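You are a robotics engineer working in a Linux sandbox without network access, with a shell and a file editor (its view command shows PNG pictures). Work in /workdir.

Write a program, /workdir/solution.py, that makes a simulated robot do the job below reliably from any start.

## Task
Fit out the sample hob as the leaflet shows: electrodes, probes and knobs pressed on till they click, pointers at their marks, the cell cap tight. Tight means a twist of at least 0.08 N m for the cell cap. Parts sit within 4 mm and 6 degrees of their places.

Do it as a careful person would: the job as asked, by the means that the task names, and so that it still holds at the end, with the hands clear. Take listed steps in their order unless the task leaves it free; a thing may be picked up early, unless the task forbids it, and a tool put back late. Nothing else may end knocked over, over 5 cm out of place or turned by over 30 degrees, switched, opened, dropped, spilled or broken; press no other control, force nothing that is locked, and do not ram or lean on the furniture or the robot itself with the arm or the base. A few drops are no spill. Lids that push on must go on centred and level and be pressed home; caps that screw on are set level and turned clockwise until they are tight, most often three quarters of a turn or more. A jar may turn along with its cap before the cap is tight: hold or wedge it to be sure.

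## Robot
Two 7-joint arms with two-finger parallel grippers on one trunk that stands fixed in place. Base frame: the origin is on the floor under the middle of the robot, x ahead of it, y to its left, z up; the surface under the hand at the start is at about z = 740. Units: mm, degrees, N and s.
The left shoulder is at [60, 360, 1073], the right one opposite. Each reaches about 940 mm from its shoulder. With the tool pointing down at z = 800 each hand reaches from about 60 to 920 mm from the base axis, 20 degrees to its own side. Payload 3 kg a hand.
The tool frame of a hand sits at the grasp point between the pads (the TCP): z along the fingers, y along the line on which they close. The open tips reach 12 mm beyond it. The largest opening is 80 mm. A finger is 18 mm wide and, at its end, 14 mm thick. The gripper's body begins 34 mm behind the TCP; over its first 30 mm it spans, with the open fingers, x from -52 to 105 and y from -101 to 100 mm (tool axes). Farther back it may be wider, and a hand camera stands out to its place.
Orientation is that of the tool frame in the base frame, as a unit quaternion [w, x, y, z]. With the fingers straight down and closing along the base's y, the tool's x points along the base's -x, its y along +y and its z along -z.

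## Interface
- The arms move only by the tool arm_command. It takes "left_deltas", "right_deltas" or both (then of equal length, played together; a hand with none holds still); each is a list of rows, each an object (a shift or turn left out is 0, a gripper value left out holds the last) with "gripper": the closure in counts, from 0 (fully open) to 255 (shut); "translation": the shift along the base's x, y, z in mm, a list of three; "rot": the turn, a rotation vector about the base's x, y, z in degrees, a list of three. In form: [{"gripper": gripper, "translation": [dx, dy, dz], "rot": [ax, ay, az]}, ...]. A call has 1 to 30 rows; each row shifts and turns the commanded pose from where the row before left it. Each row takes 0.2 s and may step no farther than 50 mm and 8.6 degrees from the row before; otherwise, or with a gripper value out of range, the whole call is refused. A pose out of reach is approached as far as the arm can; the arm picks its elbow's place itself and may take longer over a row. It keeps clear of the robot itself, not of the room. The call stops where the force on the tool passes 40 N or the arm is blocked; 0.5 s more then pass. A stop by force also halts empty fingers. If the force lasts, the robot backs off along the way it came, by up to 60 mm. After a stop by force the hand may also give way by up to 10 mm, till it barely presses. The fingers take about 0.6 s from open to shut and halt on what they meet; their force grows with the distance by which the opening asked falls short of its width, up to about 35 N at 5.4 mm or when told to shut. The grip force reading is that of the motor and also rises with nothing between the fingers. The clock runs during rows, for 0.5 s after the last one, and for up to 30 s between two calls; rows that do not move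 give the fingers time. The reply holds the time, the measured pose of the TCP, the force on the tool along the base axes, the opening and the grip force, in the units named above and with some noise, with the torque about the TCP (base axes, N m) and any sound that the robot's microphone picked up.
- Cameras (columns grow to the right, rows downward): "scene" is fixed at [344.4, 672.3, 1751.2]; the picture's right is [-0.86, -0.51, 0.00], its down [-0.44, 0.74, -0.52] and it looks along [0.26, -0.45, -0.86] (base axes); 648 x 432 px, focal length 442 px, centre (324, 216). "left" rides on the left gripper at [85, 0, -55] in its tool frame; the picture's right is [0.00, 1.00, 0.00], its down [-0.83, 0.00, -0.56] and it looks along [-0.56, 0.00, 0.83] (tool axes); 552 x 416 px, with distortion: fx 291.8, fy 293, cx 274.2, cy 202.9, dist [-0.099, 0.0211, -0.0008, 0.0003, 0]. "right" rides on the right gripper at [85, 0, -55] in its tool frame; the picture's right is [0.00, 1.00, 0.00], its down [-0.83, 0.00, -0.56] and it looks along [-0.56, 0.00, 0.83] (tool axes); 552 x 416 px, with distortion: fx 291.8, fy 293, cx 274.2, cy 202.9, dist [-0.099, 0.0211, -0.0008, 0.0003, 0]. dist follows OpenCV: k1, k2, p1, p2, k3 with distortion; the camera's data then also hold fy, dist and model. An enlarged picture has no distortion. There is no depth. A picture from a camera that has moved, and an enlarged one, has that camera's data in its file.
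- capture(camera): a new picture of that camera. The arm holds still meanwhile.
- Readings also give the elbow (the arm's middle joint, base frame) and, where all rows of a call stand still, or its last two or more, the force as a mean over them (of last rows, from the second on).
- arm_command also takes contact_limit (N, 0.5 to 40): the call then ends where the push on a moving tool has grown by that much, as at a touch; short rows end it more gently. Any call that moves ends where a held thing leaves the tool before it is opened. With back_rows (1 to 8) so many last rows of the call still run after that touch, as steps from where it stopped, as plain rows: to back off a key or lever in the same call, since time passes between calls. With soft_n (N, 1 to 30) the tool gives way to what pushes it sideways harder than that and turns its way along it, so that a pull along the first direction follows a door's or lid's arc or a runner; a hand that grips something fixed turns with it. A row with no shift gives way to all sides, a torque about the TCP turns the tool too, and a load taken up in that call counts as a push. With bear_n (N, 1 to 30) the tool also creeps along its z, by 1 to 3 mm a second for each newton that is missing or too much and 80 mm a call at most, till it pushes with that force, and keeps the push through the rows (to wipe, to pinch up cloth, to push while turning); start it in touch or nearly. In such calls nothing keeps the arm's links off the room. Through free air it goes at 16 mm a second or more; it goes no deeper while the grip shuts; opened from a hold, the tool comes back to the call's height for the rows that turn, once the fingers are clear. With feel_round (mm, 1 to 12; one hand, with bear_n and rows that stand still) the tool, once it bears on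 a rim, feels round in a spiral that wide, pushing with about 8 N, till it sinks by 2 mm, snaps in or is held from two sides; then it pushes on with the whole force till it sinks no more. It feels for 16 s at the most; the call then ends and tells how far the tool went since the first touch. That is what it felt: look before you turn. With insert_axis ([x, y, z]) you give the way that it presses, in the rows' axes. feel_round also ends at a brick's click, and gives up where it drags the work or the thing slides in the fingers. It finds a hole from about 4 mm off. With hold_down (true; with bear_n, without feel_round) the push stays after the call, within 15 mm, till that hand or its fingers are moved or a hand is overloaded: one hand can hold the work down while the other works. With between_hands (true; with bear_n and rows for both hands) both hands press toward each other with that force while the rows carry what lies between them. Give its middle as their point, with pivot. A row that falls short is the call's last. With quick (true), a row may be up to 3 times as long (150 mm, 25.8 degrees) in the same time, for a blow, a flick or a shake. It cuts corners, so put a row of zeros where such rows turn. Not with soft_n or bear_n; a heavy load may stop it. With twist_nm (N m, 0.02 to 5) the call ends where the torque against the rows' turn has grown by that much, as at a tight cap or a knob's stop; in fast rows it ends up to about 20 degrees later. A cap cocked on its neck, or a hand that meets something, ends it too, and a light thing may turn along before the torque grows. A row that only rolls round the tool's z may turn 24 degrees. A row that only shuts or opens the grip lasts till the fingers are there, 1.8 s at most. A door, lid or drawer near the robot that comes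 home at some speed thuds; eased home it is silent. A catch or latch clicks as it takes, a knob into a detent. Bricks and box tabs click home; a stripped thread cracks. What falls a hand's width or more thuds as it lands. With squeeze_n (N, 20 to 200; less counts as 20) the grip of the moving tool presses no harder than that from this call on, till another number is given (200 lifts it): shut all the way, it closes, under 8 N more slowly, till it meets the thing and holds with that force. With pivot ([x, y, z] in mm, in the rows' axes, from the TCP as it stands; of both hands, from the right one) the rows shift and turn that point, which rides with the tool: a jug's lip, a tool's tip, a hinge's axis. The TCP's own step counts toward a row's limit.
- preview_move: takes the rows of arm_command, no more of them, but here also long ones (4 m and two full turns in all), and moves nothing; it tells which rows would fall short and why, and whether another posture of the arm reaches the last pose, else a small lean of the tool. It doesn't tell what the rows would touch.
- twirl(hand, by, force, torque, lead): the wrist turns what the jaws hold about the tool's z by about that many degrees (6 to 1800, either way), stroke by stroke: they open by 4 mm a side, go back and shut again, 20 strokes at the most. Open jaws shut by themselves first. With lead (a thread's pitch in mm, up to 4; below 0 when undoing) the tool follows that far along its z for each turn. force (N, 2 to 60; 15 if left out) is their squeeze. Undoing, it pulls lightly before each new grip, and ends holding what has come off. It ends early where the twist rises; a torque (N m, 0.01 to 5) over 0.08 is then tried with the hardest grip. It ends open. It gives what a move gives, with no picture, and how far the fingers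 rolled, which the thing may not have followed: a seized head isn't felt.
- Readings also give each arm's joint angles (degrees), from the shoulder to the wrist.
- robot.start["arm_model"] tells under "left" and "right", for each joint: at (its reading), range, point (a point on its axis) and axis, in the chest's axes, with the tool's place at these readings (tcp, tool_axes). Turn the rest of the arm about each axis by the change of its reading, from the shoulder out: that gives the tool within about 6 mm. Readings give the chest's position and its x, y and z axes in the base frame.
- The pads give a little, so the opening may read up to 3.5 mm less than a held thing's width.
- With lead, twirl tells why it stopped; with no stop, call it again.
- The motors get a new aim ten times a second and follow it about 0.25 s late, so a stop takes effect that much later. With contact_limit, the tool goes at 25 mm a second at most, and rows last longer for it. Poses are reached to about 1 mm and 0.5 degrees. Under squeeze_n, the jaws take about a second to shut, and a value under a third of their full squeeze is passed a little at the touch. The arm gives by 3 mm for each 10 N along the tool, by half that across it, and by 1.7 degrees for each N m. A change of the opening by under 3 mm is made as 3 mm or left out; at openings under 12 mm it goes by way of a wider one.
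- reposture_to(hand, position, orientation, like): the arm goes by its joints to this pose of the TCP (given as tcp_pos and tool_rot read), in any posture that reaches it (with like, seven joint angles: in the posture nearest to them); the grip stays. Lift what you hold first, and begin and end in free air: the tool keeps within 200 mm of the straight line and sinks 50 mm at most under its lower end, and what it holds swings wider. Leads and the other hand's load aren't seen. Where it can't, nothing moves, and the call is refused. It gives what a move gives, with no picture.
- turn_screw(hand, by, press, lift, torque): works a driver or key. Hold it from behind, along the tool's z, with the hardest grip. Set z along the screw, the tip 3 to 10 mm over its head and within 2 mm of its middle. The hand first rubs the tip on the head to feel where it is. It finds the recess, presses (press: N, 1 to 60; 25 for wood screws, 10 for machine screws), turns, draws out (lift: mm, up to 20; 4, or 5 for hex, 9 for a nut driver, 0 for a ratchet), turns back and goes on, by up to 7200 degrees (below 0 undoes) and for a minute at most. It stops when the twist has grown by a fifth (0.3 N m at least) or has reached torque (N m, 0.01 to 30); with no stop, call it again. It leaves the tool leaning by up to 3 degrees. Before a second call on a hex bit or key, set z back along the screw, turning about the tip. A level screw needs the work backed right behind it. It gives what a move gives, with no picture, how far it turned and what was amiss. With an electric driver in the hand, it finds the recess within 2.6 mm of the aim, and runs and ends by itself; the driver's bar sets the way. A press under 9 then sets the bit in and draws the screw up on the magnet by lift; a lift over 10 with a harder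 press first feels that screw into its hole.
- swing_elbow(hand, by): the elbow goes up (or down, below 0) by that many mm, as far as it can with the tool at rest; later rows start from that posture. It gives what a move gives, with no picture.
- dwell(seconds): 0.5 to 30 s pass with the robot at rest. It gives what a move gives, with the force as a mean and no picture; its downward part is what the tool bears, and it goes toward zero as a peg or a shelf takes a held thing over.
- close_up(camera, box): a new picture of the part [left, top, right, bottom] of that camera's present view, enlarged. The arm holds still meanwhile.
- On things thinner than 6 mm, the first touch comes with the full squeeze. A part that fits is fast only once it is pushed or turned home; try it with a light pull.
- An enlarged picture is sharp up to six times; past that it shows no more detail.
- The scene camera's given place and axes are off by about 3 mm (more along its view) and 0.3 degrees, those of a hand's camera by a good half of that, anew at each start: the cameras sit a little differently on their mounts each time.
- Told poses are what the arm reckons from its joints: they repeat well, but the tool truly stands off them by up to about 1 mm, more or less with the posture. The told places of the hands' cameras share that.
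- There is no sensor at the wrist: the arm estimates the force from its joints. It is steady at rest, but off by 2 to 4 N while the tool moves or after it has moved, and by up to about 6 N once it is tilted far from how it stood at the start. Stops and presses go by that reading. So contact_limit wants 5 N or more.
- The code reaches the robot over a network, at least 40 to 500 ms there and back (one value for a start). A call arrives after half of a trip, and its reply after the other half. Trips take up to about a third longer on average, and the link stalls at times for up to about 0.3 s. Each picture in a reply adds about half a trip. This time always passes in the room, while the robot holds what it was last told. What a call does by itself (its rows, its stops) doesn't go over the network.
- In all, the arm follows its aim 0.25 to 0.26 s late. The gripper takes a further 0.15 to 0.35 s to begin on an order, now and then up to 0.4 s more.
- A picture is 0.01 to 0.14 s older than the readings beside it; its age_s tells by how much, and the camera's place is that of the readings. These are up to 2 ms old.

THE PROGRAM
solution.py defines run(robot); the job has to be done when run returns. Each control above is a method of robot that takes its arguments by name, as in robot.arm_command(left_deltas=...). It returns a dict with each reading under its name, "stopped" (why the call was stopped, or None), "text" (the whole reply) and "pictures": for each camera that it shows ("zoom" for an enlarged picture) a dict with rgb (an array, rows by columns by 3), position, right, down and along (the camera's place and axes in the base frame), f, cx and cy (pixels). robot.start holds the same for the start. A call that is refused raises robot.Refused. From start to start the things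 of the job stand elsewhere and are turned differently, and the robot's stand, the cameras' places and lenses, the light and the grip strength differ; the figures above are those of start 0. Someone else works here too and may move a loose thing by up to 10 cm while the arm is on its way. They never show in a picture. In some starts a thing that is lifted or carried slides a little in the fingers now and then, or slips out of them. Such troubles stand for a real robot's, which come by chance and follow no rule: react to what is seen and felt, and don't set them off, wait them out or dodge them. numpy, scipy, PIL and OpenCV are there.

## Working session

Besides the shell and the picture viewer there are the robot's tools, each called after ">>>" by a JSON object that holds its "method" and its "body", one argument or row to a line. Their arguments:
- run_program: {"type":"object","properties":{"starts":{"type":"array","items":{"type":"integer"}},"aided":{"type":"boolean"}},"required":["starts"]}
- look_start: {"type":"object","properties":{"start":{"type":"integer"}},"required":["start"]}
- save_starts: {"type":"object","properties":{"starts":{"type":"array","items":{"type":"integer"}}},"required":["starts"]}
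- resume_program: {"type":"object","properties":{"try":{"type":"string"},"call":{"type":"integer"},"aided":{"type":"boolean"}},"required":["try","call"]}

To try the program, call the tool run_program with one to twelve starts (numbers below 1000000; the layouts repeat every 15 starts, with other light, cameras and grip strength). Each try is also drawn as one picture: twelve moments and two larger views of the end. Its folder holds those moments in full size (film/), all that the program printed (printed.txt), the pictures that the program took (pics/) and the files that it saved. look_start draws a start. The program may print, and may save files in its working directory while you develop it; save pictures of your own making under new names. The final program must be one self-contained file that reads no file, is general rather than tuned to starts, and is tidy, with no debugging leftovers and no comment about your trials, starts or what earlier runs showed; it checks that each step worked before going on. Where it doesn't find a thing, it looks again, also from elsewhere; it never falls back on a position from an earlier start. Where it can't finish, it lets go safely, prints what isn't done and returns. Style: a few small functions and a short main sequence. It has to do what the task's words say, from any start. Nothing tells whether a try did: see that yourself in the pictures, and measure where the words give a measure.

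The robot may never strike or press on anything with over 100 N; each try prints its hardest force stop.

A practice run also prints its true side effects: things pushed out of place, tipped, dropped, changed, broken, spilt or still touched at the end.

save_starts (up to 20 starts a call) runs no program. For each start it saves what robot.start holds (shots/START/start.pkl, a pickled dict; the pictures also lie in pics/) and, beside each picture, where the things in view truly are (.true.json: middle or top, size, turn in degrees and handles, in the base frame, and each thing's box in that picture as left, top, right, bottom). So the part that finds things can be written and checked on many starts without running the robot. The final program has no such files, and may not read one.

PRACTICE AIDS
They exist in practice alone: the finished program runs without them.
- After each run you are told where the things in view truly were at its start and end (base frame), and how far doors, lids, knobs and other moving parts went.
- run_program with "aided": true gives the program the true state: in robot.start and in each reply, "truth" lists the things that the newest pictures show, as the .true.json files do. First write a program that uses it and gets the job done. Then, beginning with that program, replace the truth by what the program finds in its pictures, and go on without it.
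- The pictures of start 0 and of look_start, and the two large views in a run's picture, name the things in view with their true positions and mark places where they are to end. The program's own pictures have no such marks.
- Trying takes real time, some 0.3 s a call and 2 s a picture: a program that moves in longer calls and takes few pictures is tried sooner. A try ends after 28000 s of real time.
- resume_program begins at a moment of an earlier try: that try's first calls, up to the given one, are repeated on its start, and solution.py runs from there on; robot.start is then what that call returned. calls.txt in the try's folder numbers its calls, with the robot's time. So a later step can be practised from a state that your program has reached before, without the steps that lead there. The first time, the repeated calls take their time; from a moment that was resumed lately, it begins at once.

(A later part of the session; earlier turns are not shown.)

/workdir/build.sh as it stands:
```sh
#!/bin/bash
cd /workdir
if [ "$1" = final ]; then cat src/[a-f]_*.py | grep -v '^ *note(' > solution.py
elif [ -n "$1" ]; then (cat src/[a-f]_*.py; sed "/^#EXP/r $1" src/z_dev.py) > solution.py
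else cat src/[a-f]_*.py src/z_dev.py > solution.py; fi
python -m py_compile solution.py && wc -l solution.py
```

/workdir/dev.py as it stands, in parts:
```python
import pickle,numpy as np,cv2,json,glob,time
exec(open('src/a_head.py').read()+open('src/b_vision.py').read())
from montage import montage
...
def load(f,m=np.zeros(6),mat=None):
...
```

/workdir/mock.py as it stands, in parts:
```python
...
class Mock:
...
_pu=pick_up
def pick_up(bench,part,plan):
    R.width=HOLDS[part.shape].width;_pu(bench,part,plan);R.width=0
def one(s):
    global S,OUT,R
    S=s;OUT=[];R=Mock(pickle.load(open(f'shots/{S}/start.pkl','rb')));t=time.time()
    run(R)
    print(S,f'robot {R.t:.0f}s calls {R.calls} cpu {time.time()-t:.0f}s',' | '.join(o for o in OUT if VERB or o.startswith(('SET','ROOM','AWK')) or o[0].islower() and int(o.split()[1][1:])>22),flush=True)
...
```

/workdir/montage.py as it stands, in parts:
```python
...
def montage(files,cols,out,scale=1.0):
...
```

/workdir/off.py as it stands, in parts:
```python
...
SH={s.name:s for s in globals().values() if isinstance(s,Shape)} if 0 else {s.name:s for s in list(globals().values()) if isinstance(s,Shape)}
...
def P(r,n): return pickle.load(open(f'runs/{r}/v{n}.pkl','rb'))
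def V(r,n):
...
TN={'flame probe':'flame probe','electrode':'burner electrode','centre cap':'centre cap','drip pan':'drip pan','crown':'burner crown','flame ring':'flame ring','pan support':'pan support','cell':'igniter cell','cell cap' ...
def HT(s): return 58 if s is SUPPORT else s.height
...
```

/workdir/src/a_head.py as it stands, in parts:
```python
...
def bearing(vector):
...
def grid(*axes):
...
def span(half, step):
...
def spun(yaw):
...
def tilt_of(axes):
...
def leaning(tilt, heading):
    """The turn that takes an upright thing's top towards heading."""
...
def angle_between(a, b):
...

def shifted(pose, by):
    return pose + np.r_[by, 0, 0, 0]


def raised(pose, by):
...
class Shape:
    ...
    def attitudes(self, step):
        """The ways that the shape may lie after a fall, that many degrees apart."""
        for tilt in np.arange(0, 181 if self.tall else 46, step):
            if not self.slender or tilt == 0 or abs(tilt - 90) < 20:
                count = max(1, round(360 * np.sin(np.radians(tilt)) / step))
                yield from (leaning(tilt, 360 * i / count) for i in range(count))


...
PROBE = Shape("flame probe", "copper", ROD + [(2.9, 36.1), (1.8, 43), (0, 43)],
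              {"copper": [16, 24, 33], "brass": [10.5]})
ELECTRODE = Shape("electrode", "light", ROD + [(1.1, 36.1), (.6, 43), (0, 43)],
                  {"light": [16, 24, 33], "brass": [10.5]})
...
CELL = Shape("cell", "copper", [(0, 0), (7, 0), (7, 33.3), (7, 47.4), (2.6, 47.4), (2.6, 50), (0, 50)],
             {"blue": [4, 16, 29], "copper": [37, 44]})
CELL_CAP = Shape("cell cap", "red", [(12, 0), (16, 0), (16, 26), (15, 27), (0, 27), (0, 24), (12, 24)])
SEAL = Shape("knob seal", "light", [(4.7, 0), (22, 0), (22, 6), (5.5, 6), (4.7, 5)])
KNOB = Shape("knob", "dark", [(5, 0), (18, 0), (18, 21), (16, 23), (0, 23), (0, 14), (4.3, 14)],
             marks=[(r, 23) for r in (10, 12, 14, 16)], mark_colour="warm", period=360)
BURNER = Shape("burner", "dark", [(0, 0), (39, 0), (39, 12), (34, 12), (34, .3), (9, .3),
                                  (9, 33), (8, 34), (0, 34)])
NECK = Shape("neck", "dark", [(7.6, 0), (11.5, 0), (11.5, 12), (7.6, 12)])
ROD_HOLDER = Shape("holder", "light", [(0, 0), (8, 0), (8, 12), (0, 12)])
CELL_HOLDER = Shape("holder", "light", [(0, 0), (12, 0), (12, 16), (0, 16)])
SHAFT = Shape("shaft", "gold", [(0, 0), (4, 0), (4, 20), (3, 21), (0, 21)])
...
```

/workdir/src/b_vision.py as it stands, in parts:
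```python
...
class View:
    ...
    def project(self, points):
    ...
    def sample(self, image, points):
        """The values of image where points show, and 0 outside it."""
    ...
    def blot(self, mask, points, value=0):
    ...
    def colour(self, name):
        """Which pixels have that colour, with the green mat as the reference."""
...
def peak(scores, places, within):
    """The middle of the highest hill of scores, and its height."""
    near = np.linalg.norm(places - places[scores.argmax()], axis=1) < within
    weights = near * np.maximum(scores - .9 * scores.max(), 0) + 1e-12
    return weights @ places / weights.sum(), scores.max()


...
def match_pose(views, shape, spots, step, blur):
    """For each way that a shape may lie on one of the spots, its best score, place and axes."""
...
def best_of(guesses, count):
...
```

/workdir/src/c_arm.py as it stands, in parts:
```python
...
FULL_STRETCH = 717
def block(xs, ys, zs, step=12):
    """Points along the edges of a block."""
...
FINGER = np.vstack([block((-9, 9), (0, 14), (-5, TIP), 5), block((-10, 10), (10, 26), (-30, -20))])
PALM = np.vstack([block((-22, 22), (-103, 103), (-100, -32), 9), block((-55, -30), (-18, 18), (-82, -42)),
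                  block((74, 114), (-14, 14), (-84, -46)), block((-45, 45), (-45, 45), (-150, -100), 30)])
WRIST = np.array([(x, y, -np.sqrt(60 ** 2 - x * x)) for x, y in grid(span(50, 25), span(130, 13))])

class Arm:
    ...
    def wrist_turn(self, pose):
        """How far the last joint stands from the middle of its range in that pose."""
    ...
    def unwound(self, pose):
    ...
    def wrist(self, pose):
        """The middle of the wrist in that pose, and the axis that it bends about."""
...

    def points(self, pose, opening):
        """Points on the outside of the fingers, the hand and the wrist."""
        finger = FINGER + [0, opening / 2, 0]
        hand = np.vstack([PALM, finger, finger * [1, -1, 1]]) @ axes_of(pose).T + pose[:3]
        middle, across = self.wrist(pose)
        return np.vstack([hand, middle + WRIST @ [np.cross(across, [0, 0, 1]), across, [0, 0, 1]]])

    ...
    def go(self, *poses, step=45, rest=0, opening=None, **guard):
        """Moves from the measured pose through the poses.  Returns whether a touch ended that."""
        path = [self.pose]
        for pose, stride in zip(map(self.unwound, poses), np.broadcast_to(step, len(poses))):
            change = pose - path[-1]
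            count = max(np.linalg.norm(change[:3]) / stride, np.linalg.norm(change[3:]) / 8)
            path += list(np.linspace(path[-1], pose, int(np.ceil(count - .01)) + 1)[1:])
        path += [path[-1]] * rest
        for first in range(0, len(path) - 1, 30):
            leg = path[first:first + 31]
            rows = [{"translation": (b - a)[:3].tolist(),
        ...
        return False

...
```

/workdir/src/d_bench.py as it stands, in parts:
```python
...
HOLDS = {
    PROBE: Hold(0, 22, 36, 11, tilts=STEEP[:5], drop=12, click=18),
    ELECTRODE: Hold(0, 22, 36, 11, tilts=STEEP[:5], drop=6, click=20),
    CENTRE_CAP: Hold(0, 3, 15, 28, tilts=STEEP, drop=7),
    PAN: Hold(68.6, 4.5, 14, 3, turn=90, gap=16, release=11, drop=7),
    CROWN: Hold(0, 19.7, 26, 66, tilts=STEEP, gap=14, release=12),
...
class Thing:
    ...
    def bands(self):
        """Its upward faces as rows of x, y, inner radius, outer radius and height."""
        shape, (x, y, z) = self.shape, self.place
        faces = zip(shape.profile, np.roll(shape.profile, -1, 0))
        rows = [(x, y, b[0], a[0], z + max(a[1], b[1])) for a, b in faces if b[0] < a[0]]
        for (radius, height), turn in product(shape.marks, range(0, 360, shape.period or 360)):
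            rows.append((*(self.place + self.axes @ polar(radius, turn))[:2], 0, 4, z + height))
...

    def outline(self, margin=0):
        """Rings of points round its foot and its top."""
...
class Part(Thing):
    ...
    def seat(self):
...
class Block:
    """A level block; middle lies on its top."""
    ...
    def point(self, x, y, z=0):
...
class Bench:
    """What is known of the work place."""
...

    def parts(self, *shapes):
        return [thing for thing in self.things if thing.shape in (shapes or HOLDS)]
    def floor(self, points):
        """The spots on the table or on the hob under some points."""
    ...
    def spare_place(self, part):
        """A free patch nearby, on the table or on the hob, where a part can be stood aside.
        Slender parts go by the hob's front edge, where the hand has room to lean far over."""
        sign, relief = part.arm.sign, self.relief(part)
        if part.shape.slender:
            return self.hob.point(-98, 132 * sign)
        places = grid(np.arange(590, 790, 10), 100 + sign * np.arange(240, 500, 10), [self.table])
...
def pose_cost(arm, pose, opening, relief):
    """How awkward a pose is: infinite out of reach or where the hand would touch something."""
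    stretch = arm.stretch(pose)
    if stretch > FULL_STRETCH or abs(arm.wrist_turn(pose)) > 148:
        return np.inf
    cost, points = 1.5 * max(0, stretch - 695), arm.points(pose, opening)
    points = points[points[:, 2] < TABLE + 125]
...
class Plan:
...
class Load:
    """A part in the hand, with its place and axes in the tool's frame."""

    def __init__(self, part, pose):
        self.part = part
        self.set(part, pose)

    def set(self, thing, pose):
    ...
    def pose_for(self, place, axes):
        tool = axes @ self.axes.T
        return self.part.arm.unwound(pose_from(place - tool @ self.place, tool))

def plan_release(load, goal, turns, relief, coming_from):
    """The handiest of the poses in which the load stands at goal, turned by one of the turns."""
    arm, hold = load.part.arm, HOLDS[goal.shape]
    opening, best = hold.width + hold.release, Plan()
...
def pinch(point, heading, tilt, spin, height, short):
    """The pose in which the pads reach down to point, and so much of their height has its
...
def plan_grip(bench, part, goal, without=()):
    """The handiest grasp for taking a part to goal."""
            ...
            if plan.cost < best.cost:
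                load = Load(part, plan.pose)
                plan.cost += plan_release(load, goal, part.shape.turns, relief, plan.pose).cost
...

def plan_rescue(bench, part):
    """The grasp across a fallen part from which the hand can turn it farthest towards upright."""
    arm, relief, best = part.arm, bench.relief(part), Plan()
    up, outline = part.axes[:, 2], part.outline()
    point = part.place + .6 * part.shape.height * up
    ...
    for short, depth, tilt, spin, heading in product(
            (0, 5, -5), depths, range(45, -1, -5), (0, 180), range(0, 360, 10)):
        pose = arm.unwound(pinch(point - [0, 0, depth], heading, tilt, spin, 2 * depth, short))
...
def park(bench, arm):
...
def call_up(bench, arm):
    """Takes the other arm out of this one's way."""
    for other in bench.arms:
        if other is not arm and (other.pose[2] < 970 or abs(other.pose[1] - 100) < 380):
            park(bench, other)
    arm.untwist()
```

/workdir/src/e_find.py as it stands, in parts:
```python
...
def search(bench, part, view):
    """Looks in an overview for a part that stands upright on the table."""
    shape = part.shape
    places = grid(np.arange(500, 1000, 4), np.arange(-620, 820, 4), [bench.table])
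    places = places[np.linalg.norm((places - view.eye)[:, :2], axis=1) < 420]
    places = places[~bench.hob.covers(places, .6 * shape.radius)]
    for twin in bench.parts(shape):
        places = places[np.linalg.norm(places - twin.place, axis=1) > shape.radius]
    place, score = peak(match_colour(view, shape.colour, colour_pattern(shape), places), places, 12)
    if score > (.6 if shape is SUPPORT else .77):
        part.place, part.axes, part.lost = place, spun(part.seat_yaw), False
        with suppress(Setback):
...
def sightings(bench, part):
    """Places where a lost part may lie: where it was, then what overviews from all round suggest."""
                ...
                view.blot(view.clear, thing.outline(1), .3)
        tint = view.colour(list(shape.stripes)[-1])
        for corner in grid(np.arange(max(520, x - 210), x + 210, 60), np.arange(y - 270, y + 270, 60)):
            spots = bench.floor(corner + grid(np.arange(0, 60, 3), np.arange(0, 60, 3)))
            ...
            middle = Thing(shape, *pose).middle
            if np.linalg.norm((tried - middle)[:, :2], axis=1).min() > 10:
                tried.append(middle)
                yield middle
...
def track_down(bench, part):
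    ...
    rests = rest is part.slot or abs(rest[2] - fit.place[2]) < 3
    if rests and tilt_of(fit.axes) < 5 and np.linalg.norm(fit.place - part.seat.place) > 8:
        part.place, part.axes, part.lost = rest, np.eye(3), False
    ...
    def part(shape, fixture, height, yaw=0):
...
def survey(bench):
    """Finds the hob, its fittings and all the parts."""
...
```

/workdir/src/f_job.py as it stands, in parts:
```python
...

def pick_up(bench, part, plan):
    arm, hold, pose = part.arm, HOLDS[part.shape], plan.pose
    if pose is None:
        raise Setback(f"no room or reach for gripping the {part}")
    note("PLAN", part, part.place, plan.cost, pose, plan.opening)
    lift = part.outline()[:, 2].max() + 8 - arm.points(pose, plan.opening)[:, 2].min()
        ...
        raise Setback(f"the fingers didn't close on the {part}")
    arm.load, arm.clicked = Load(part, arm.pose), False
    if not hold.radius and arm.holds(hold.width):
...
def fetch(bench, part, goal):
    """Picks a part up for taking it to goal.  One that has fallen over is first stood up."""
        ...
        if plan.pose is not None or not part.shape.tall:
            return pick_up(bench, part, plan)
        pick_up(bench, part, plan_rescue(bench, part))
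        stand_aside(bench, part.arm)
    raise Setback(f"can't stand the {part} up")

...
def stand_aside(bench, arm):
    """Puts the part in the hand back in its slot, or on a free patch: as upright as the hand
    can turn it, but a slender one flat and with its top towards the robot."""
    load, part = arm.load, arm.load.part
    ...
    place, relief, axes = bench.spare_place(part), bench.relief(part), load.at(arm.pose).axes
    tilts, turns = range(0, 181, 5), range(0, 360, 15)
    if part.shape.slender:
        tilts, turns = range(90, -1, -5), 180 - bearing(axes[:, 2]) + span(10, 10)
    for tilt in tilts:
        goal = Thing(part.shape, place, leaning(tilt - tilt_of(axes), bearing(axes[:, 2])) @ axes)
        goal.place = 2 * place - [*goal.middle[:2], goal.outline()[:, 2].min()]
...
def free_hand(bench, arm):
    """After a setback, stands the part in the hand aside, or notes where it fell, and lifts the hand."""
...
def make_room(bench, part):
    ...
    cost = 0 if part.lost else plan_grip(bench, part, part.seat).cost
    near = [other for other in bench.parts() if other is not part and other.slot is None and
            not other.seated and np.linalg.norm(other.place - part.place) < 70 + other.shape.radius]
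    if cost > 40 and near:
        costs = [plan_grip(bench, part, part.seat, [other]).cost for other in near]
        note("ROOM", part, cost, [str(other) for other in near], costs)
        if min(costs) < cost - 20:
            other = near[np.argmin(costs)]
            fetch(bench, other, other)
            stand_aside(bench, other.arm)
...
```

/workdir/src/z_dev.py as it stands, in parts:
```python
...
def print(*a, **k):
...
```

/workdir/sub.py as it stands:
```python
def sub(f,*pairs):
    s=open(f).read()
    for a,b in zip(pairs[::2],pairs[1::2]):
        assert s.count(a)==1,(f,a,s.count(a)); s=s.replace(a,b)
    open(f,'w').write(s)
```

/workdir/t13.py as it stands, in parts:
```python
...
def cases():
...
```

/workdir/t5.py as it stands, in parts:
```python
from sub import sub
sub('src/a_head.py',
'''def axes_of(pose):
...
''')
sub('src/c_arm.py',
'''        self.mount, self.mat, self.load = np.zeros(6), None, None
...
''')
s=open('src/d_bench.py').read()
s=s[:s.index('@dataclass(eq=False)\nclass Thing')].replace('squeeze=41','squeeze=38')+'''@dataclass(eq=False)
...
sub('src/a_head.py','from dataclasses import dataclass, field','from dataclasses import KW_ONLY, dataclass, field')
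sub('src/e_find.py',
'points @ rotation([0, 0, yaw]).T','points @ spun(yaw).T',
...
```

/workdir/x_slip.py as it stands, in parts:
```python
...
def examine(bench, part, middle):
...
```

```bash
cd /workdir && cat > t18.py <<'E'
# wide-search test set: overview pictures of runs with injected drops
from off import *
import re
HOB=Block(np.array([775,100,798.]),0,(125,215));RACK=Block(np.array([588,100,744.]),0,(20,125))
FIX=[(NECK,(685,100,798)),(SHAFT,(685,175,798)),(SHAFT,(685,25,798)),(BURNER,(810,222,798)),(BURNER,(810,-22,798)),(CELL_HOLDER,(588,100,744))]+[(ROD_HOLDER,(588,y,744)) for y in (5,50,150,195)]
def bench_from(p,c,shape):
    b=Bench([],HOB,RACK,[Thing(s,np.array(q,float)) for s,q in FIX])
    for t in p['truth']:
        s=[k for k,x in TN.items() if x==t['name']]
        if s and np.linalg.norm(t['centre']-c)>2 and t['tilt']<5: b.things.append(Thing(SH[s[0]],np.array(t['centre'])-[0,0,HT(SH[s[0]])/2]))
    return b
def wide_cases():
    import t13
    for run,n,sh,c,tilt,near in t13.cases(): yield run,n,SH[sh.name],c,tilt
    for run,ns,sh,c,tilt in [('025_start2',[23],ELECTRODE,(637,207,745),91),('025_start6',[19],PROBE,(614,181,746),91),('025_start5',[20],ELECTRODE,(682,201,804),91),('026_start2',[23],ELECTRODE,(623,205,746),91),('026_start2',[28,37],ELECTRODE,(690,279,804),91),('026_start4',[20],PROBE,(619,168,748),81),('026_start7',[20],ELECTRODE,(705,206,804),91),('026_start3',[23],ELECTRODE,(712,202,804),91),('026_start6',range(19,52),PROBE,(636,160,758),50),('026_start5',range(20,24),ELECTRODE,None,91)]:
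        for n in ns:
            p=P(run,n)
            if 'dist' in p:
                if c is None: c=min([t['centre'] for t in p['truth'] if t['name']==TN[sh.name] and t['tilt']>20])
                v=V(run,n);uv=v.project(np.array(c,float))
                if (uv>20).all() and uv[0]<530 and uv[1]<400: yield run,n,sh,np.array(c,float),tilt
def cands(b,v,shape):
    x,y=(v.eye+v.axes[2]*(745-v.eye[2])/v.axes[2][2])[:2];found=[]
    for t in b.things: v.blot(v.clear,t.outline(1),.3)
    tint=v.colour(list(shape.stripes)[-1])
    for corner in grid(np.arange(max(520,x-210),x+210,60),np.arange(y-270,y+270,60)):
        spots=b.floor(corner+grid(np.arange(0,60,3),np.arange(0,60,3)))
        if shape.bore>10 or v.sample(tint,spots).any(): found.append(best_of(match_pose([v],shape,spots,22.5,2),1)[0])
    return best_of(found,9)
def one(a):
    run,n,sh,c,tilt=a;sh=SH[sh];t=time.time();g=cands(bench_from(P(run,n),c,sh),V(run,n),sh)
    m=[Thing(sh,p,a).middle for s,p,a in g];d=[np.linalg.norm((q-c)[:2]) for q in m];k=next((i for i,x in enumerate(d) if x<18),-1)
    return k,f"{run[1:3]}.{run[9:]}:{n} {sh.name[:9]} {c} t{tilt} rank {k} "+(f"s{g[k][0]:.3f} d{d[k]:.0f} " if k>=0 else '')+(str([(round(float(x[0]),3),*q[:2].astype(int).tolist()) for x,q in zip(g[:3],m)]) if k else '')+f" {time.time()-t:.0f}s"
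def main(sel=lambda a:True):
    from multiprocessing import Pool
    with Pool(2) as p: R=p.map(one,[(r,n,s.name,c,t) for r,n,s,c,t in wide_cases() if sel((r,n,s,c,t))],1)
    print([k for k,_ in R]);print('\n'.join(l for k,l in R if k))
if __name__=='__main__': main(lambda a:a[0]>'024')
E
python t18.py
```

```text
[0, 0, 0, 0, -1, -1, 0, -1, 0, 0, 0, -1, 0, -1, -1, -1, -1]
26.2:28 electrode [690. 279. 804.] t91 rank -1 [(0.151, 577, 17), (0.138, 598, 29), (0.062, 685, 176)] 2s
26.2:37 electrode [690. 279. 804.] t91 rank -1 [(0.115, 580, 12), (0.065, 685, 24), (0.064, 604, 81)] 2s
26.7:20 electrode [705. 206. 804.] t91 rank -1 [(0.113, 691, 220), (0.06, 685, 175), (0.056, 682, 28)] 1s
26.6:29 flame pro [636. 160. 758.] t50 rank -1 [(0.101, 607, 270), (0.038, 673, 645), (0.035, 727, 588)] 2s
26.6:39 flame pro [636. 160. 758.] t50 rank -1 [(0.158, 934, 450), (0.147, 940, 444), (0.056, 607, 279)] 1s
26.6:42 flame pro [636. 160. 758.] t50 rank -1 [(0.121, 933, 459), (0.121, 936, 459), (0.04, 693, 591)] 1s
26.6:47 flame pro [636. 160. 758.] t50 rank -1 [(0.089, 575, 52), (0.03, 788, -19), (0.019, 788, 208)] 1s
26.5:20 electrode [586. 213. 750.] t91 rank -1 [(0.128, 595, 32), (0.054, 520, 86), (0.049, 685, 32)] 2s
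```

```bash
cd /workdir && python - <<'E'
from off import *
ims=[]
for run,n,c in (('026_start2',28,(690,279,804)),('026_start7',20,(705,206,804)),('026_start5',20,(586,213,750)),('025_start5',20,(682,201,804))):
    v=V(run,n);u,w=v.project(np.array(c,float)).astype(int);sl=np.s_[w-35:w+35,u-35:u+35]
    e=np.linalg.norm(v.edges,axis=2)
    for im in (v.rgb[...,::-1],np.dstack([v.colour('brass'),v.colour('light'),v.colour('brass')])*255,np.dstack([e]*3)*255):
        ims.append(cv2.resize(np.uint8(np.clip(im[sl],0,255)),None,fx=3,fy=3,interpolation=cv2.INTER_NEAREST))
montage(ims,6,'m.png')
E
```

```text
(no output)
```

View /workdir/m.png

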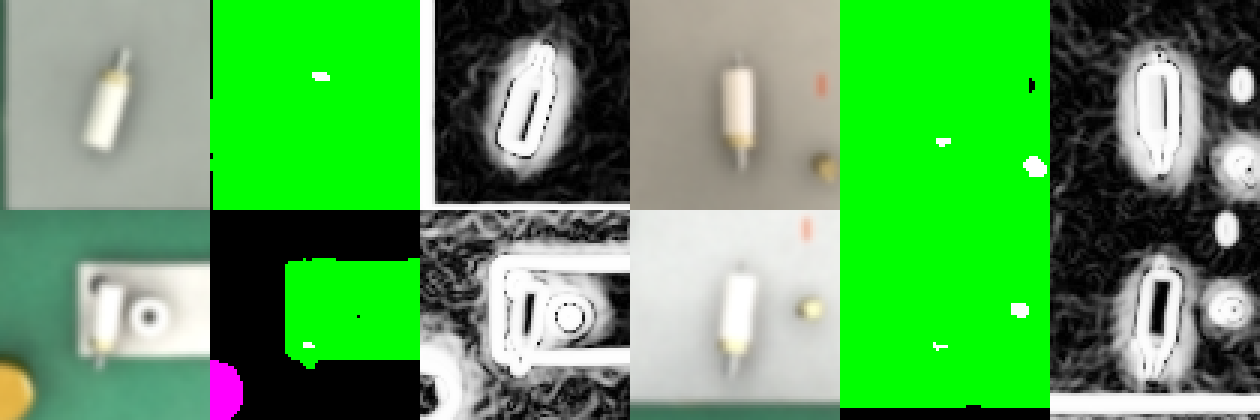

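```bash
cd /workdir && python - <<'E'
from sub import sub
sub('src/a_head.py','''            if not self.slender or tilt == 0 or abs(tilt - 90) < 20:
                count = max(1, round(360 * np.sin(np.radians(tilt)) / step))
                yield from (leaning(tilt, 360 * i / count) for i in range(count))
''','''            count = max(1, round(360 * np.sin(np.radians(tilt)) / step))
            yield from (leaning(tilt, 360 * i / count) for i in range(count))
''')
sub('t18.py','''    return b
def wide''','''    for y in (5,50,150,195):
        if abs(y-c[1])>70 and not any(t.shape.slender and abs(t.place[1]-y)<3 for t in b.things): b.things.append(Thing(PROBE,np.array([588,y,746.])))
    return b
def wide''','t.outline(1),.3)','t.outline(1),BL)','if shape.bore>10 or v.sample(tint,spots).any(): found','found',"main(lambda a:a[0]>'024')","BL=float(sys.argv[1]);main(lambda a:a[0]>'024' or a[2].slender)")
E
for b in 0.3 0; do python t18.py $b; done
```

```text
[0, 0, 1, 0, 0, 0, -1, 0, 0, 0, 0, 0, 0, 0, 0, 0, 0, 0, 0, 0, 0, 0, 0, -1, 0, 4, -1, 3, 0]
23.45:31 cell [595.  98. 785.] t0 rank 1 s0.031 d7 [(0.035, 568, 196), (0.031, 589, 100), (0.028, 568, 175)] 29s
23.48:27 electrode [588. 195. 767.] t0 rank -1 [(0.141, 649, 155), (0.097, 628, 131), (0.079, 679, 38)] 23s
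26.6:29 flame pro [636. 160. 758.] t50 rank -1 [(0.146, 520, 771), (0.101, 607, 270), (0.039, 730, 594)] 32s
26.6:39 flame pro [636. 160. 758.] t50 rank 4 s0.029 d7 [(0.158, 934, 450), (0.147, 940, 444), (0.056, 607, 279)] 37s
26.6:42 flame pro [636. 160. 758.] t50 rank -1 [(0.121, 933, 459), (0.121, 936, 459), (0.052, 681, 603)] 36s
26.6:47 flame pro [636. 160. 758.] t50 rank 3 s0.031 d15 [(0.069, 623, -61), (0.046, 587, 49), (0.031, 653, 133)] 37s
Still running in the background as job /tmp/bash_jobs.1000/3d28f0011bc5 (pid 6753).
```

```bash
cd /workdir && sleep 200; cat /tmp/bash_jobs.1000/3d28f0011bc5/stdout | tail -7; python - <<'E'
from sub import sub
sub('src/c_arm.py','''PALM = np.vstack([block((-22, 22), (-103, 103), (-100, -32), 9), block((-55, -30), (-18, 18), (-82, -42)),
                  block((74, 114), (-14, 14), (-84, -46)), block((-45, 45), (-45, 45), (-150, -100), 30)])
''','''PALM = np.vstack([block((-22, 22), (-103, 103), (-100, -32), 9), grid(span(11, 11), span(99, 9), [-32]),
                  block((-55, -30), (-18, 18), (-82, -42)), block((30, 114), (-14, 14), (-84, -46), 9),
                  grid(np.arange(30, 114, 9), [0], [-46]), block((-45, 45), (-45, 45), (-150, -100), 30)])
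''','''    def points(self, pose, opening):''','''    def reaches(self, pose):
        """Whether the arm gets to a pose with its elbow up and its wrist within its ranges."""
        way, stretch = self.wrist(pose)[0] - self.shoulder, self.stretch(pose)
        if stretch > FULL_STRETCH or abs(self.wrist_turn(pose)) > 148:
            return False
        forearm = angle_between(way, [0, 0, 1]) + np.degrees(np.arccos(stretch / 786 + 60.6 / stretch))
        outwards, sideways, _ = np.r_[pose[4:], 0] @ spun(bearing(way))
        return forearm + outwards < 197 and abs(sideways) < 32

    def points(self, pose, opening):''')
sub('src/d_bench.py','''    stretch = arm.stretch(pose)
    if stretch > FULL_STRETCH or abs(arm.wrist_turn(pose)) > 148:
        return np.inf
    cost, points = 1.5 * max(0, stretch - 695), arm.points(pose, opening)''','''    if not arm.reaches(pose):
        return np.inf
    cost, points = 1.5 * max(0, arm.stretch(pose) - 695), arm.points(pose, opening)''',
'''        shape, (x, y, z) = self.shape, self.place
''','''        shape, (x, y, z) = self.shape, self.place
        if shape.slender:
            return [(x, y, 0, shape.radius, z + shape.height)]
''',
'''    def __init__(self, part, pose):
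        self.part = part
''','''    def __init__(self, arm, part, pose):
        self.arm, self.part = arm, part
''','self.part.arm.unwound(pose_from','self.arm.unwound(pose_from','arm, hold = load.part.arm, HOLDS','arm, hold = load.arm, HOLDS','Load(part, plan.pose)','Load(arm, part, plan.pose)',
'''def plan_rescue(bench, part):
    """The grasp across a fallen part from which the hand can turn it farthest towards upright."""
    arm, relief, best = part.arm, bench.relief(part), Plan()
''','''def plan_rescue(bench, arm, part):
    """The grasp across a fallen part from which a hand can turn it farthest towards upright."""
    relief, best = bench.relief(part), Plan()
''','''        Slender parts go by the hob's front edge, where the hand has room to lean far over."""''','''        Slender parts go by a corner of the hob, where the other hand has room to lean far over."""''','self.hob.point(-98, 132 * sign)','self.hob.point(-96, 185 * sign)',
'''    def parts(self, *shapes):''','''    def other(self, arm):
        return self.arms[arm is self.arms[0]]

    def parts(self, *shapes):''',
'''    for other in bench.arms:
        if other is not arm and (other.pose[2] < 970 or abs(other.pose[1] - 100) < 380):
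            park(bench, other)
''','''    other = bench.other(arm)
    if other.pose[2] < 970 or abs(other.pose[1] - 100) < 380:
        park(bench, other)
''')
sub('src/f_job.py','''def pick_up(bench, part, plan):
    arm, hold, pose = part.arm, HOLDS[part.shape], plan.pose
''','''def pick_up(bench, arm, part, plan):
    hold, pose = HOLDS[part.shape], plan.pose
''','Load(part, arm.pose)','Load(arm, part, arm.pose)',
'''            return pick_up(bench, part, plan)
        pick_up(bench, part, plan_rescue(bench, part))
        stand_aside(bench, part.arm)
''','''            return pick_up(bench, part.arm, part, plan)
        plans = {arm: plan_rescue(bench, arm, part) for arm in bench.arms
                 if arm is part.arm or part.shape.slender}
        arm = min(plans, key=lambda arm: plans[arm].cost)
        call_up(bench, arm)
        pick_up(bench, arm, part, plans[arm])
        stand_aside(bench, arm)
''','''    can turn it, but a slender one flat and with its top towards the robot."""''','''    can turn it; a slender one that can't be stood is laid with its top towards the other arm."""''',
'''    tilts, turns = range(0, 181, 5), range(0, 360, 15)
    if part.shape.slender:
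        tilts, turns = range(90, -1, -5), 180 - bearing(axes[:, 2]) + span(10, 10)
    for tilt in tilts:
''','''    ways = [(tilt, range(0, 360, 15)) for tilt in range(0, 181, 5)]
    if part.shape.slender:
        turns = bearing(bench.other(part.arm).shoulder - place) - bearing(axes[:, 2]) + span(16, 8)
        ways = ways[:part.shape is CELL] + [(tilt, turns) for tilt in range(90, -1, -5)]
    for tilt, turns in ways:
''')
sub('src/e_find.py','''        tint = view.colour(list(shape.stripes)[-1])
''','''        tint = cv2.dilate(view.colour(list(shape.stripes)[-1]), np.ones((25, 25)))
''','''    shape = part.shape
    alike = [other for other in bench.parts() if other is not part and abs(other.shape.radius - shape.radius) < 3]
    for middle in sightings(bench, part):
        fit, view = examine(bench, part, middle)
        note("EXAM", part, middle, fit.place, tilt_of(fit.axes), fit.quality)
        if fit.quality > .45 and all(np.linalg.norm(fit.place - other.place) > 8 for other in alike):
            break
''','''    shape = part.shape
    own = [place for place in (part.seat.place, part.slot) if place is not None]
    taken = [thing.place for thing in bench.things if thing is not part and not near(thing.place, own)]
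    for middle in sightings(bench, part):
        fit, view = examine(bench, part, middle)
        note("EXAM", part, middle, fit.place, tilt_of(fit.axes), fit.quality)
        if fit.quality > (.53 if shape.slender else .45) and not near(Thing(shape, fit.place, fit.axes).middle, taken):
            break
''','''            if np.linalg.norm((tried - middle)[:, :2], axis=1).min() > 10:
''','''            if not near(middle, tried):
''','np.linalg.norm(fit.place - part.seat.place) > 8:','not near(fit.place, own[:1]):')
sub('src/a_head.py','''def shifted(pose, by):''','''def near(point, places, within=9):
    """Whether a point lies straight over or under one of the places."""
    return any(np.hypot(*(point - place)[:2]) < within for place in places)


def shifted(pose, by):''')
sub('src/f_job.py','''    near = [other for other in bench.parts() if other is not part and other.slot is None and
            not other.seated and np.linalg.norm(other.place - part.place) < 70 + other.shape.radius]
    if cost > 40 and near:
        costs = [plan_grip(bench, part, part.seat, [other]).cost for other in near]
        note("ROOM", part, cost, [str(other) for other in near], costs)
        if min(costs) < cost - 20:
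            other = near[np.argmin(costs)]
''','''    neighbours = [other for other in bench.parts() if other is not part and other.slot is None and
                  not other.seated and near(other.place, [part.place], 70 + other.shape.radius)]
    if cost > 40 and neighbours:
        costs = [plan_grip(bench, part, part.seat, [other]).cost for other in neighbours]
        note("ROOM", part, cost, [str(other) for other in neighbours], costs)
        if min(costs) < cost - 20:
            other = neighbours[np.argmin(costs)]
''')
sub('src/b_vision.py','''    near = np.linalg.norm(places - places[scores.argmax()], axis=1) < within
    weights = near * np''','''    hill = np.linalg.norm(places - places[scores.argmax()], axis=1) < within
    weights = hill * np''')
sub('mock.py','def pick_up(bench,part,plan):','def pick_up(bench,arm,part,plan):','_pu(bench,part,plan)','_pu(bench,arm,part,plan)')
E
cat > t17.py <<'E'
# offline: rescue planning for lying slender parts
exec(open('mock.py').read().split('def one(s)')[0])
def bench_for(s):
    global S,OUT,R
    S=s;OUT=[];R=Mock(pickle.load(open(f'shots/{S}/start.pkl','rb')));b=Bench([Arm(R,'left'),Arm(R,'right')]);survey(b);return b
def lay(part,mid,ang):
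    part.axes=leaning(90,ang);part.place=np.array(mid,float)-part.axes[:,2]*part.shape.height/2;part.lost=True
def note(*a):
    if a[0]=='PLAN': OUT.append(f"{a[3]:.0f} {a[4]} op{a[5]:.0f}")
    if a[0]=='ASIDE': OUT.append(f"aside t{a[5]} c{a[6]:.0f} {a[7]}")
    if a[0]=='DOWN': OUT.append(f"slot {a[1].arm.side} {[x.pose for x in B.arms if x.load][0]}")
def track_down(b,part): part.lost=tilt_of(part.axes)>5
def trial(a):
    global B
    shape,side,x,y,z,ang=a
    B=b=bench_for(2);part=[p for p in b.parts({'E':ELECTRODE,'P':PROBE,'C':CELL}[shape]) if p.arm.side==side][0];arm=part.arm
    for t in b.parts():
        if t is not part and (shape=='C' and t.shape not in (SEAL,KNOB,CELL_CAP) or t.shape is PROBE and shape=='E' and t.arm is arm or side=='right' and t.arm is not arm and t.shape in(PROBE,ELECTRODE)): t.place,t.axes=t.seat.place,t.seat.axes
    lay(part,(x,y,z+part.shape.radius),ang);t=time.time()
    try: fetch(b,part,part.seat)
    except Setback as e: OUT.append(str(e))
    print(a,f'{time.time()-t:.0f}s',' | '.join(OUT).replace('  ',' ').replace('. ',' ').replace('[ ','[')[:330],flush=True)
if __name__=='__main__':
    from multiprocessing import Pool
    L=[('E','left',637.9,206.7,740,-50),('P','left',613.5,181,740,90),('E','right',700,0,798,0),('P','right',630,40,740,120),('P','left',628,140,740,30),('C','left',630,100,740,90),('C','left',630,100,740,40),('P','left',560,140,740,90),('E','left',623,205,740,180),('E','left',700,205,798,-100)]
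    with Pool(2) as p:p.map(trial,L,1)
E
./build.sh x_slip.py; python t17.py
```

```text
[0, 0, 5, 0, 0, 0, -1, 0, 0, 0, 0, 0, 0, 0, 0, 0, 0, 0, 0, 0, 0, 0, 0, -1, 0, 2, -1, 2, 0]
23.45:31 cell [595.  98. 785.] t0 rank 5 s0.013 d7 [(0.035, 568, 196), (0.028, 568, 175), (0.027, 583, -133)] 29s
23.48:27 electrode [588. 195. 767.] t0 rank -1 [(0.141, 649, 155), (0.097, 628, 131), (0.064, 523, 155)] 23s
26.6:29 flame pro [636. 160. 758.] t50 rank -1 [(0.146, 520, 771), (0.035, 607, 270), (0.017, 670, 642)] 28s
26.6:39 flame pro [636. 160. 758.] t50 rank 2 s0.029 d7 [(0.158, 934, 450), (0.147, 940, 444), (0.029, 628, 159)] 32s
26.6:42 flame pro [636. 160. 758.] t50 rank -1 [(0.121, 933, 459), (0.121, 936, 459), (0.023, 675, 609)] 33s
26.6:47 flame pro [636. 160. 758.] t50 rank 2 s0.031 d15 [(0.069, 623, -61), (0.031, 653, 133), (0.031, 626, 148)] 32s
1529 solution.py
('E', 'left', 637.9, 206.7, 740, -50) 6s 155 [634 203 756 180 15  0.] op56 | no room for standing the left hand's electrode aside
('P', 'left', 613.5, 181, 740, 90) 8s no room or reach for gripping the left hand's flame probe
('P', 'left', 628, 140, 740, 30) 7s 101 [631 142 755 -180  10  0.] op44 | aside t90 c4 [676 283 813 30 -9 -5.] | 0 [673 282 814 30 39 22.] op20 | slot left [577 147 772 -165  43  12.] | 3 [588 150 780 -165  0  0.] op23
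('P', 'right', 630, 40, 740, 120) 9s 132 [627 44 755 -0 10  0.] op59 | aside t90 c0 [674 -83 813 -20  9 -3.] | 0 [673 -83 814 -20 42 -15.] op20 | slot right [577  50 772 -180  45  -0.] | 9 [589 50 782 -0 -10  0.] op23
('C', 'left', 630, 100, 740, 40) 7s 119 [633 103 756 -180  15  0.] op58 | aside t90 c4 [676 283 814 30 -13 -8.] | 0 [673 281 814 30 39 22.] op23 | slot left [579  98 774 -170  44  8.] | 0 [588 100 796 -165  0  0.] op26
('C', 'left', 630, 100, 740, 90) 12s 181 [628 105 757 -180  40  0.] op69 | aside t90 c4 [669 279 812 30 12  7.] | 0 [673 281 814 30 39 22.] op23 | slot left [579  99 774 -174  45  4.] | 0 [588 100 796 -180  0  0.] op26
('P', 'left', 560, 140, 740, 90) 10s 179 [560 144 758 -10 20 -3.] op62 | aside t90 c1 [675 283 816 30 17 10.] | 0 [673 282 814 30 39 22.] op20 | slot left [577 147 772 -165  43  12.] | 3 [588 150 780 -165  0  0.] op23
('E', 'left', 623, 205, 740, 180) 9s 49 [617 205 756 10 20  3.] op29 | aside t90 c0 [674 282 814 30 17 10.] | 0 [673 282 814 30 39 22.] op20 | aside t90 c0 [673 282 814 30 39 23.] | 0 [673 282 814 30 39 22.] op20 | aside t90 c0 [673 282 814 30 39 23.] | 0 [673 282 814 30 39 22.] op20 | aside t90 c0 [673 282 814 30 39 23.] | 0 [673 282 814 30 39 22.] op20 | aside t9
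('E', 'left', 700, 205, 798, -100) 4s 21 [699 199 814 80  4 25.] op20 | aside t90 c0 [676 280 814 62 12 22.] | 8 [676 279 814 60 23 39.] op22 | slot left [581 187 772 230 29 34.] | 6 [588 195 780 45  0  0.] op23multiprocessing.pool.RemoteTraceback: 
"""
Traceback (most recent call last):
  File "/workdir/t17.py", line 20, in trial
    try: fetch(b,part,part.seat)
         ~~~~~^^^^^^^^^^^^^^^^^^
  File "<string>", line 1184, in fetch
  File "<string>", line 1295, in stand_aside
  File "<string>", line 1235, in set_down
  File "<string>", line 867, in travel
  File "<string>", line 517, in go
  File "<string>", line 495, in play
  File "<string>", line 489, in ask
  File "<string>", line 17, in arm_command
AssertionError: (array([-6.,  5.,  0.]), array([ 5., -5., -5.]))
"""

The above exception was the direct cause of the following exception:

Traceback (most recent call last):
  File "/workdir/t17.py", line 26, in <module>
    with Pool(2) as p:p.map(trial,L,1)
                      ~~~~~^^^^^^^^^^^
AssertionError: (array([-6.,  5.,  0.]), array([ 5., -5., -5.]))
```

```bash
cd /workdir && python - <<'E'
from sub import sub
sub('src/c_arm.py','np.linalg.norm(change[3:]) / 8)','np.linalg.norm(change[3:]) / 7)')
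sub('src/d_bench.py','(0, 5, -5), depths','(0, 4, -4, 7, -7), depths')
sub('src/f_job.py','''        ways = ways[:part.shape is CELL] + [(tilt, turns) for tilt in range(90, -1, -5)]
''','''        ways = ways[:part.shape is CELL] + [(90, turns)] + ways[18::-1]
''')
E
cat > t19.py <<'E'
exec(open('t17.py').read().split("if __name__")[0])
B=b=bench_for(2);part=b.parts(ELECTRODE)[0];arm=b.arms[1];t=b.parts(PROBE)[0];t.place=t.seat.place
lay(part,(679,285,803.45),210);p=plan_rescue(b,arm,part);print(p)
load=Load(arm,part,p.pose);rel=b.relief(part)
for y in range(0,360,15):
    q=raised(load.pose_for(part.slot,spun(y)),4)
    if abs(bearing(q[4:])-30)<60:
        P=arm.points(q,20);hit=P[P[:,2]<rel(P,1)+.3];print(q,round(bearing(q[4:])),arm.reaches(q),round(arm.wrist_turn(q)),len(hit),hit[:2].round().tolist())
E
python t19.py
```

```text
Plan(cost=np.float64(2.431942431928081), pose=array([673., 282., 814.,  30.,  39.,  22.]), opening=np.float64(19.90000000000014))
[577. 198. 778. 165.  43. -12.] -15 False 73 0 []
[577. 195. 778. 180.  45.   0.] 0 False 88 0 []
[577. 192. 778. 195.  43.  12.] 15 True 103 0 []
[579. 190. 778. 210.  39.  23.] 30 True 118 3 [[584.0, 105.0, 785.0], [588.0, 97.0, 785.0]]
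[580. 187. 778. 225.  32.  32.] 45 True 134 0 []
[583. 186. 778. 240.  22.  39.] 60 False 149 5 [[650.0, 96.0, 791.0], [653.0, 101.0, 785.0]]
[585. 184. 778. 255.  12.  43.] 75 False 164 11 [[657.0, 126.0, 785.0], [666.0, 123.0, 785.0]]
[588. 184. 778. 270.   0.  45.] 90 False 179 15 [[655.0, 146.0, 785.0], [664.0, 146.0, 785.0]]
```

```bash
cd /workdir && python - <<'E'
from sub import sub
sub('src/f_job.py','note("PLAN", part, part.place, plan.cost, pose, plan.opening)','note("PLAN", part, part.place, plan.cost, pose, plan.opening, arm.side)')
sub('t17.py','op{a[5]:.0f}"','op{a[5]:.0f}{a[6][0]}"','[:330]','[:250]')
E
cat > t19.py <<'E'
exec(open('t17.py').read().split("if __name__")[0])
_sd=set_down
def set_down(b,arm,goal):
    try: _sd(b,arm,goal)
    except Setback as e:
        load=arm.load;rel=b.relief(load.part)
        if len(OUT)==3:
          for y in range(0,360,15):
            q=raised(load.pose_for(goal.place,spun(y)),4)
            if abs(bearing(q[4:])-30)<40:
                P=arm.points(q,20);hit=P[P[:,2]<rel(P,1)+.3];print(q,round(bearing(q[4:])),arm.reaches(q),round(arm.wrist_turn(q)),len(hit),hit[:2].round().tolist())
        raise
trial(('E','left',623,205,740,180))
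E
python t19.py
```

```text
[ 577.  195.  778. -180.   45.    0.] 0 False -117 0 []
[ 577.  192.  778. -165.   43.   12.] 15 False -102 0 []
[ 579.  190.  778. -150.   39.   23.] 30 False -87 3 [[584.0, 105.0, 785.0], [588.0, 97.0, 785.0]]
[ 580.  187.  778. -135.   32.   32.] 45 False -72 0 []
[ 583.  186.  778. -120.   23.   39.] 60 False -57 5 [[650.0, 96.0, 791.0], [653.0, 101.0, 785.0]]
('E', 'left', 623, 205, 740, 180) 13s 49 [617 205 756 10 20  3.] op29l | aside t90 c0 [674 282 814 30 17 10.] | 0 [673 282 814 30 39 22.] op20l | aside t90 c0 [673 282 814 30 39 23.] | 0 [673 282 814 30 39 22.] op20l | aside t90 c0 [673 282 814 30 39 23.] | 0 [673 282 814 30 39 22.] op20
```

```bash
cd /workdir && python - <<'E'
from sub import sub
sub('src/f_job.py','key=lambda arm: plans[arm].cost)','key=lambda arm: plans[arm].cost + 10 * (arm is part.arm))')
sub('t17.py','[:250]','[:215]')
E
./build.sh x_slip.py; python t17.py; python mock.py | grep -v fitted | cut -c1-150
```

```text
1529 solution.py
('E', 'left', 637.9, 206.7, 740, -50) 12s 154 [635 203 756 180 15  0.] op56r | aside t70 c23 [675 281 819 225 25 25.] | 7 [683 289 823 -130 -19 -23.] op24l | slot left [578 193 775 -168  39  8.] | 5 [588 195 780 -165  0  0.] op23l
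('P', 'left', 613.5, 181, 740, 90) 15s no room or reach for gripping the left hand's flame probe
('E', 'right', 700, 0, 798, 0) 5s 36 [705  -0 813 -180 -10  0.] op20l | aside t90 c2 [676 -81 813 -52  6 -8.] | 3 [675 -80 814 -50 29 -34.] op21l | slot right [577  5 772 -180  45  0.] | 13 [589  5 783 -0 -20  0.] op23r
('P', 'right', 630, 40, 740, 120) 11s 132 [627 44 755 -0 10  0.] op59l | aside t90 c0 [674 -83 813 -20  9 -3.] | 0 [673 -83 814 -20 42 -15.] op20l | slot right [577  50 772 -180  45  -0.] | 9 [589 50 782 -0 -10  0.] op23r
('P', 'left', 628, 140, 740, 30) 9s 101 [631 142 755 180 10  0.] op44r | aside t65 c29 [678 284 822 225 25 25.] | 7 [683 289 825 -130 -19 -23.] op24l | slot left [579 147 776 -163  33  10.] | 3 [588 150 780 -165  0  0.] op23l
('C', 'left', 630, 100, 740, 40) 11s 119 [633 103 756 180 15  0.] op58r | aside t70 c31 [679 285 822 225 25 25.] | 8 [684 290 824 -140 -27 -22.] op28l | slot left [580  97 778 -157  32  14.] | 0 [588 100 796 -150  0  0.] op26l
('C', 'left', 630, 100, 740, 90) 14s 181 [628 105 757 180 30  0.] op69r | slot left [585 100 781 186 36  4.] | 0 [588 100 796  0  0  0.] op26l
('E', 'left', 623, 205, 740, 180) 3s 49 [617 205 756 10 20  3.] op29r | aside t35 c24 [675 282 830 220 27 22.] | 5 [685 290 829 -5 -27 -22.] op23l
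('E', 'left', 700, 205, 798, -100) 3s 24 [699 199 814 80  4 25.] op20r | aside t35 c35 [675 281 830 230 19 23.] | 5 [684 291 829  0 -22 -27.] op23l
('P', 'left', 560, 140, 740, 90) 11s 179 [560 144 758 -10 20 -3.] op62r | aside t40 c35 [675 280 829 230 19 23.] | 3 [684 291 828  5 -26 -31.] op23l
0 robot 610s calls 244 cpu 15s ringr c24 t0 y-177 | capl c36 t45 y-180
1 robot 612s calls 246 cpu 16s ringr c24 t0 y174 | capl c35 t45 y-180
2 robot 615s calls 246 cpu 14s ringr c24 t0 y178 | capl c36 t45 y180
3 robot 616s calls 246 cpu 16s capl c26 t20 y-40 | crownl c28 t45 y-165 | ringr c24 t0 y176 | capl c36 t45 y-180
4 robot 606s calls 242 cpu 14s ringr c24 t0 y176 | capl c36 t45 y-180
5 robot 599s calls 240 cpu 14s ringr c39 t0 y160 | capl c36 t45 y-180
6 robot 603s calls 241 cpu 12s ringr c27 t0 y178 | capl c36 t45 y-180
7 robot 604s calls 241 cpu 12s ringr c27 t0 y166 | capl c36 t45 y-180
8 robot 599s calls 240 cpu 15s ringr c24 t0 y177 | capl c36 t45 y-180
9 robot 611s calls 246 cpu 17s ringr c24 t0 y176 | capl c36 t45 y-180
10 robot 615s calls 247 cpu 16s ringr c27 t0 y158 | capl c36 t45 y-180
11 robot 600s calls 240 cpu 14s ringr c24 t0 y177 | capl c36 t45 y-180
12 robot 622s calls 248 cpu 16s ringr c24 t0 y-177 | capl c36 t45 y-180
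13 robot 623s calls 249 cpu 20s ROOM left hand's centre cap 46 ["left hand's knob"] [np.float64(18.116666666666667)] | knobl c40 t0 y-45 | ringr c24 t
14 robot 595s calls 238 cpu 14s ringr c24 t0 y170 | capl c38 t45 y-180
```

```bash
cd /workdir && python - <<'E'
from sub import sub
sub('src/f_job.py','''        plans = {arm: plan_rescue(bench, arm, part) for arm in bench.arms
                 if arm is part.arm or part.shape.slender}
        arm = min(plans, key=lambda arm: plans[arm].cost + 10 * (arm is part.arm))
        call_up(bench, arm)
        pick_up(bench, arm, part, plans[arm])
''','''        arm = bench.other(part.arm)
        if not part.shape.slender or (plan := plan_rescue(bench, arm, part)).cost > 12:
            arm, plan = part.arm, plan_rescue(bench, part.arm, part)
        call_up(bench, arm)
        pick_up(bench, arm, part, plan)
''')
E
cat > t19.py <<'E'
exec(open('t17.py').read().split("if __name__")[0])
B=b=bench_for(2);part=b.parts(PROBE)[0];arm=b.arms[0]
lay(part,(613.5,181,745.45),90);rel=b.relief(part)
q=arm.unwound(pinch(part.place+.6*43*part.axes[:,2]-[0,0,4.25],0,0,180,8.5,-7))
P=arm.points(q,61);hit=P[P[:,2]<rel(P,1)+.3];print(q,arm.reaches(q),len(hit),hit[:4].round().tolist())
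E
python t19.py
```

```text
[ 620.  185.  754. -180.    0.    0.] True 1 [[684.0, 171.0, 800.0]]
```

```bash
cd /workdir && cat >> x_slip.py <<'E'
def persist(bench, job, *parts):
    for tries_left in reversed(range(4)):
        try:
            job(bench, *parts)
            if parts and parts[0] in SLIPPED and job is fit_part: note("RESULT ok", *parts, 3 - tries_left)
            return
        except Setback as trouble:
            note("SETBACK", *parts, trouble); bench.setbacks += 1
            if "purpose" in str(trouble): SLIPPED.add(parts[0])
            for arm in bench.arms: free_hand(bench, arm)
            if "can't find" in str(trouble): break
    note("RESULT FAILED", *parts)
    if parts[0].shape is CELL_CAP: globals()["screw_on"] = lambda *a: None
    parts[0].seated = True
SLIPPED = set()
E
./build.sh x_slip.py
```

```text
1544 solution.py
```

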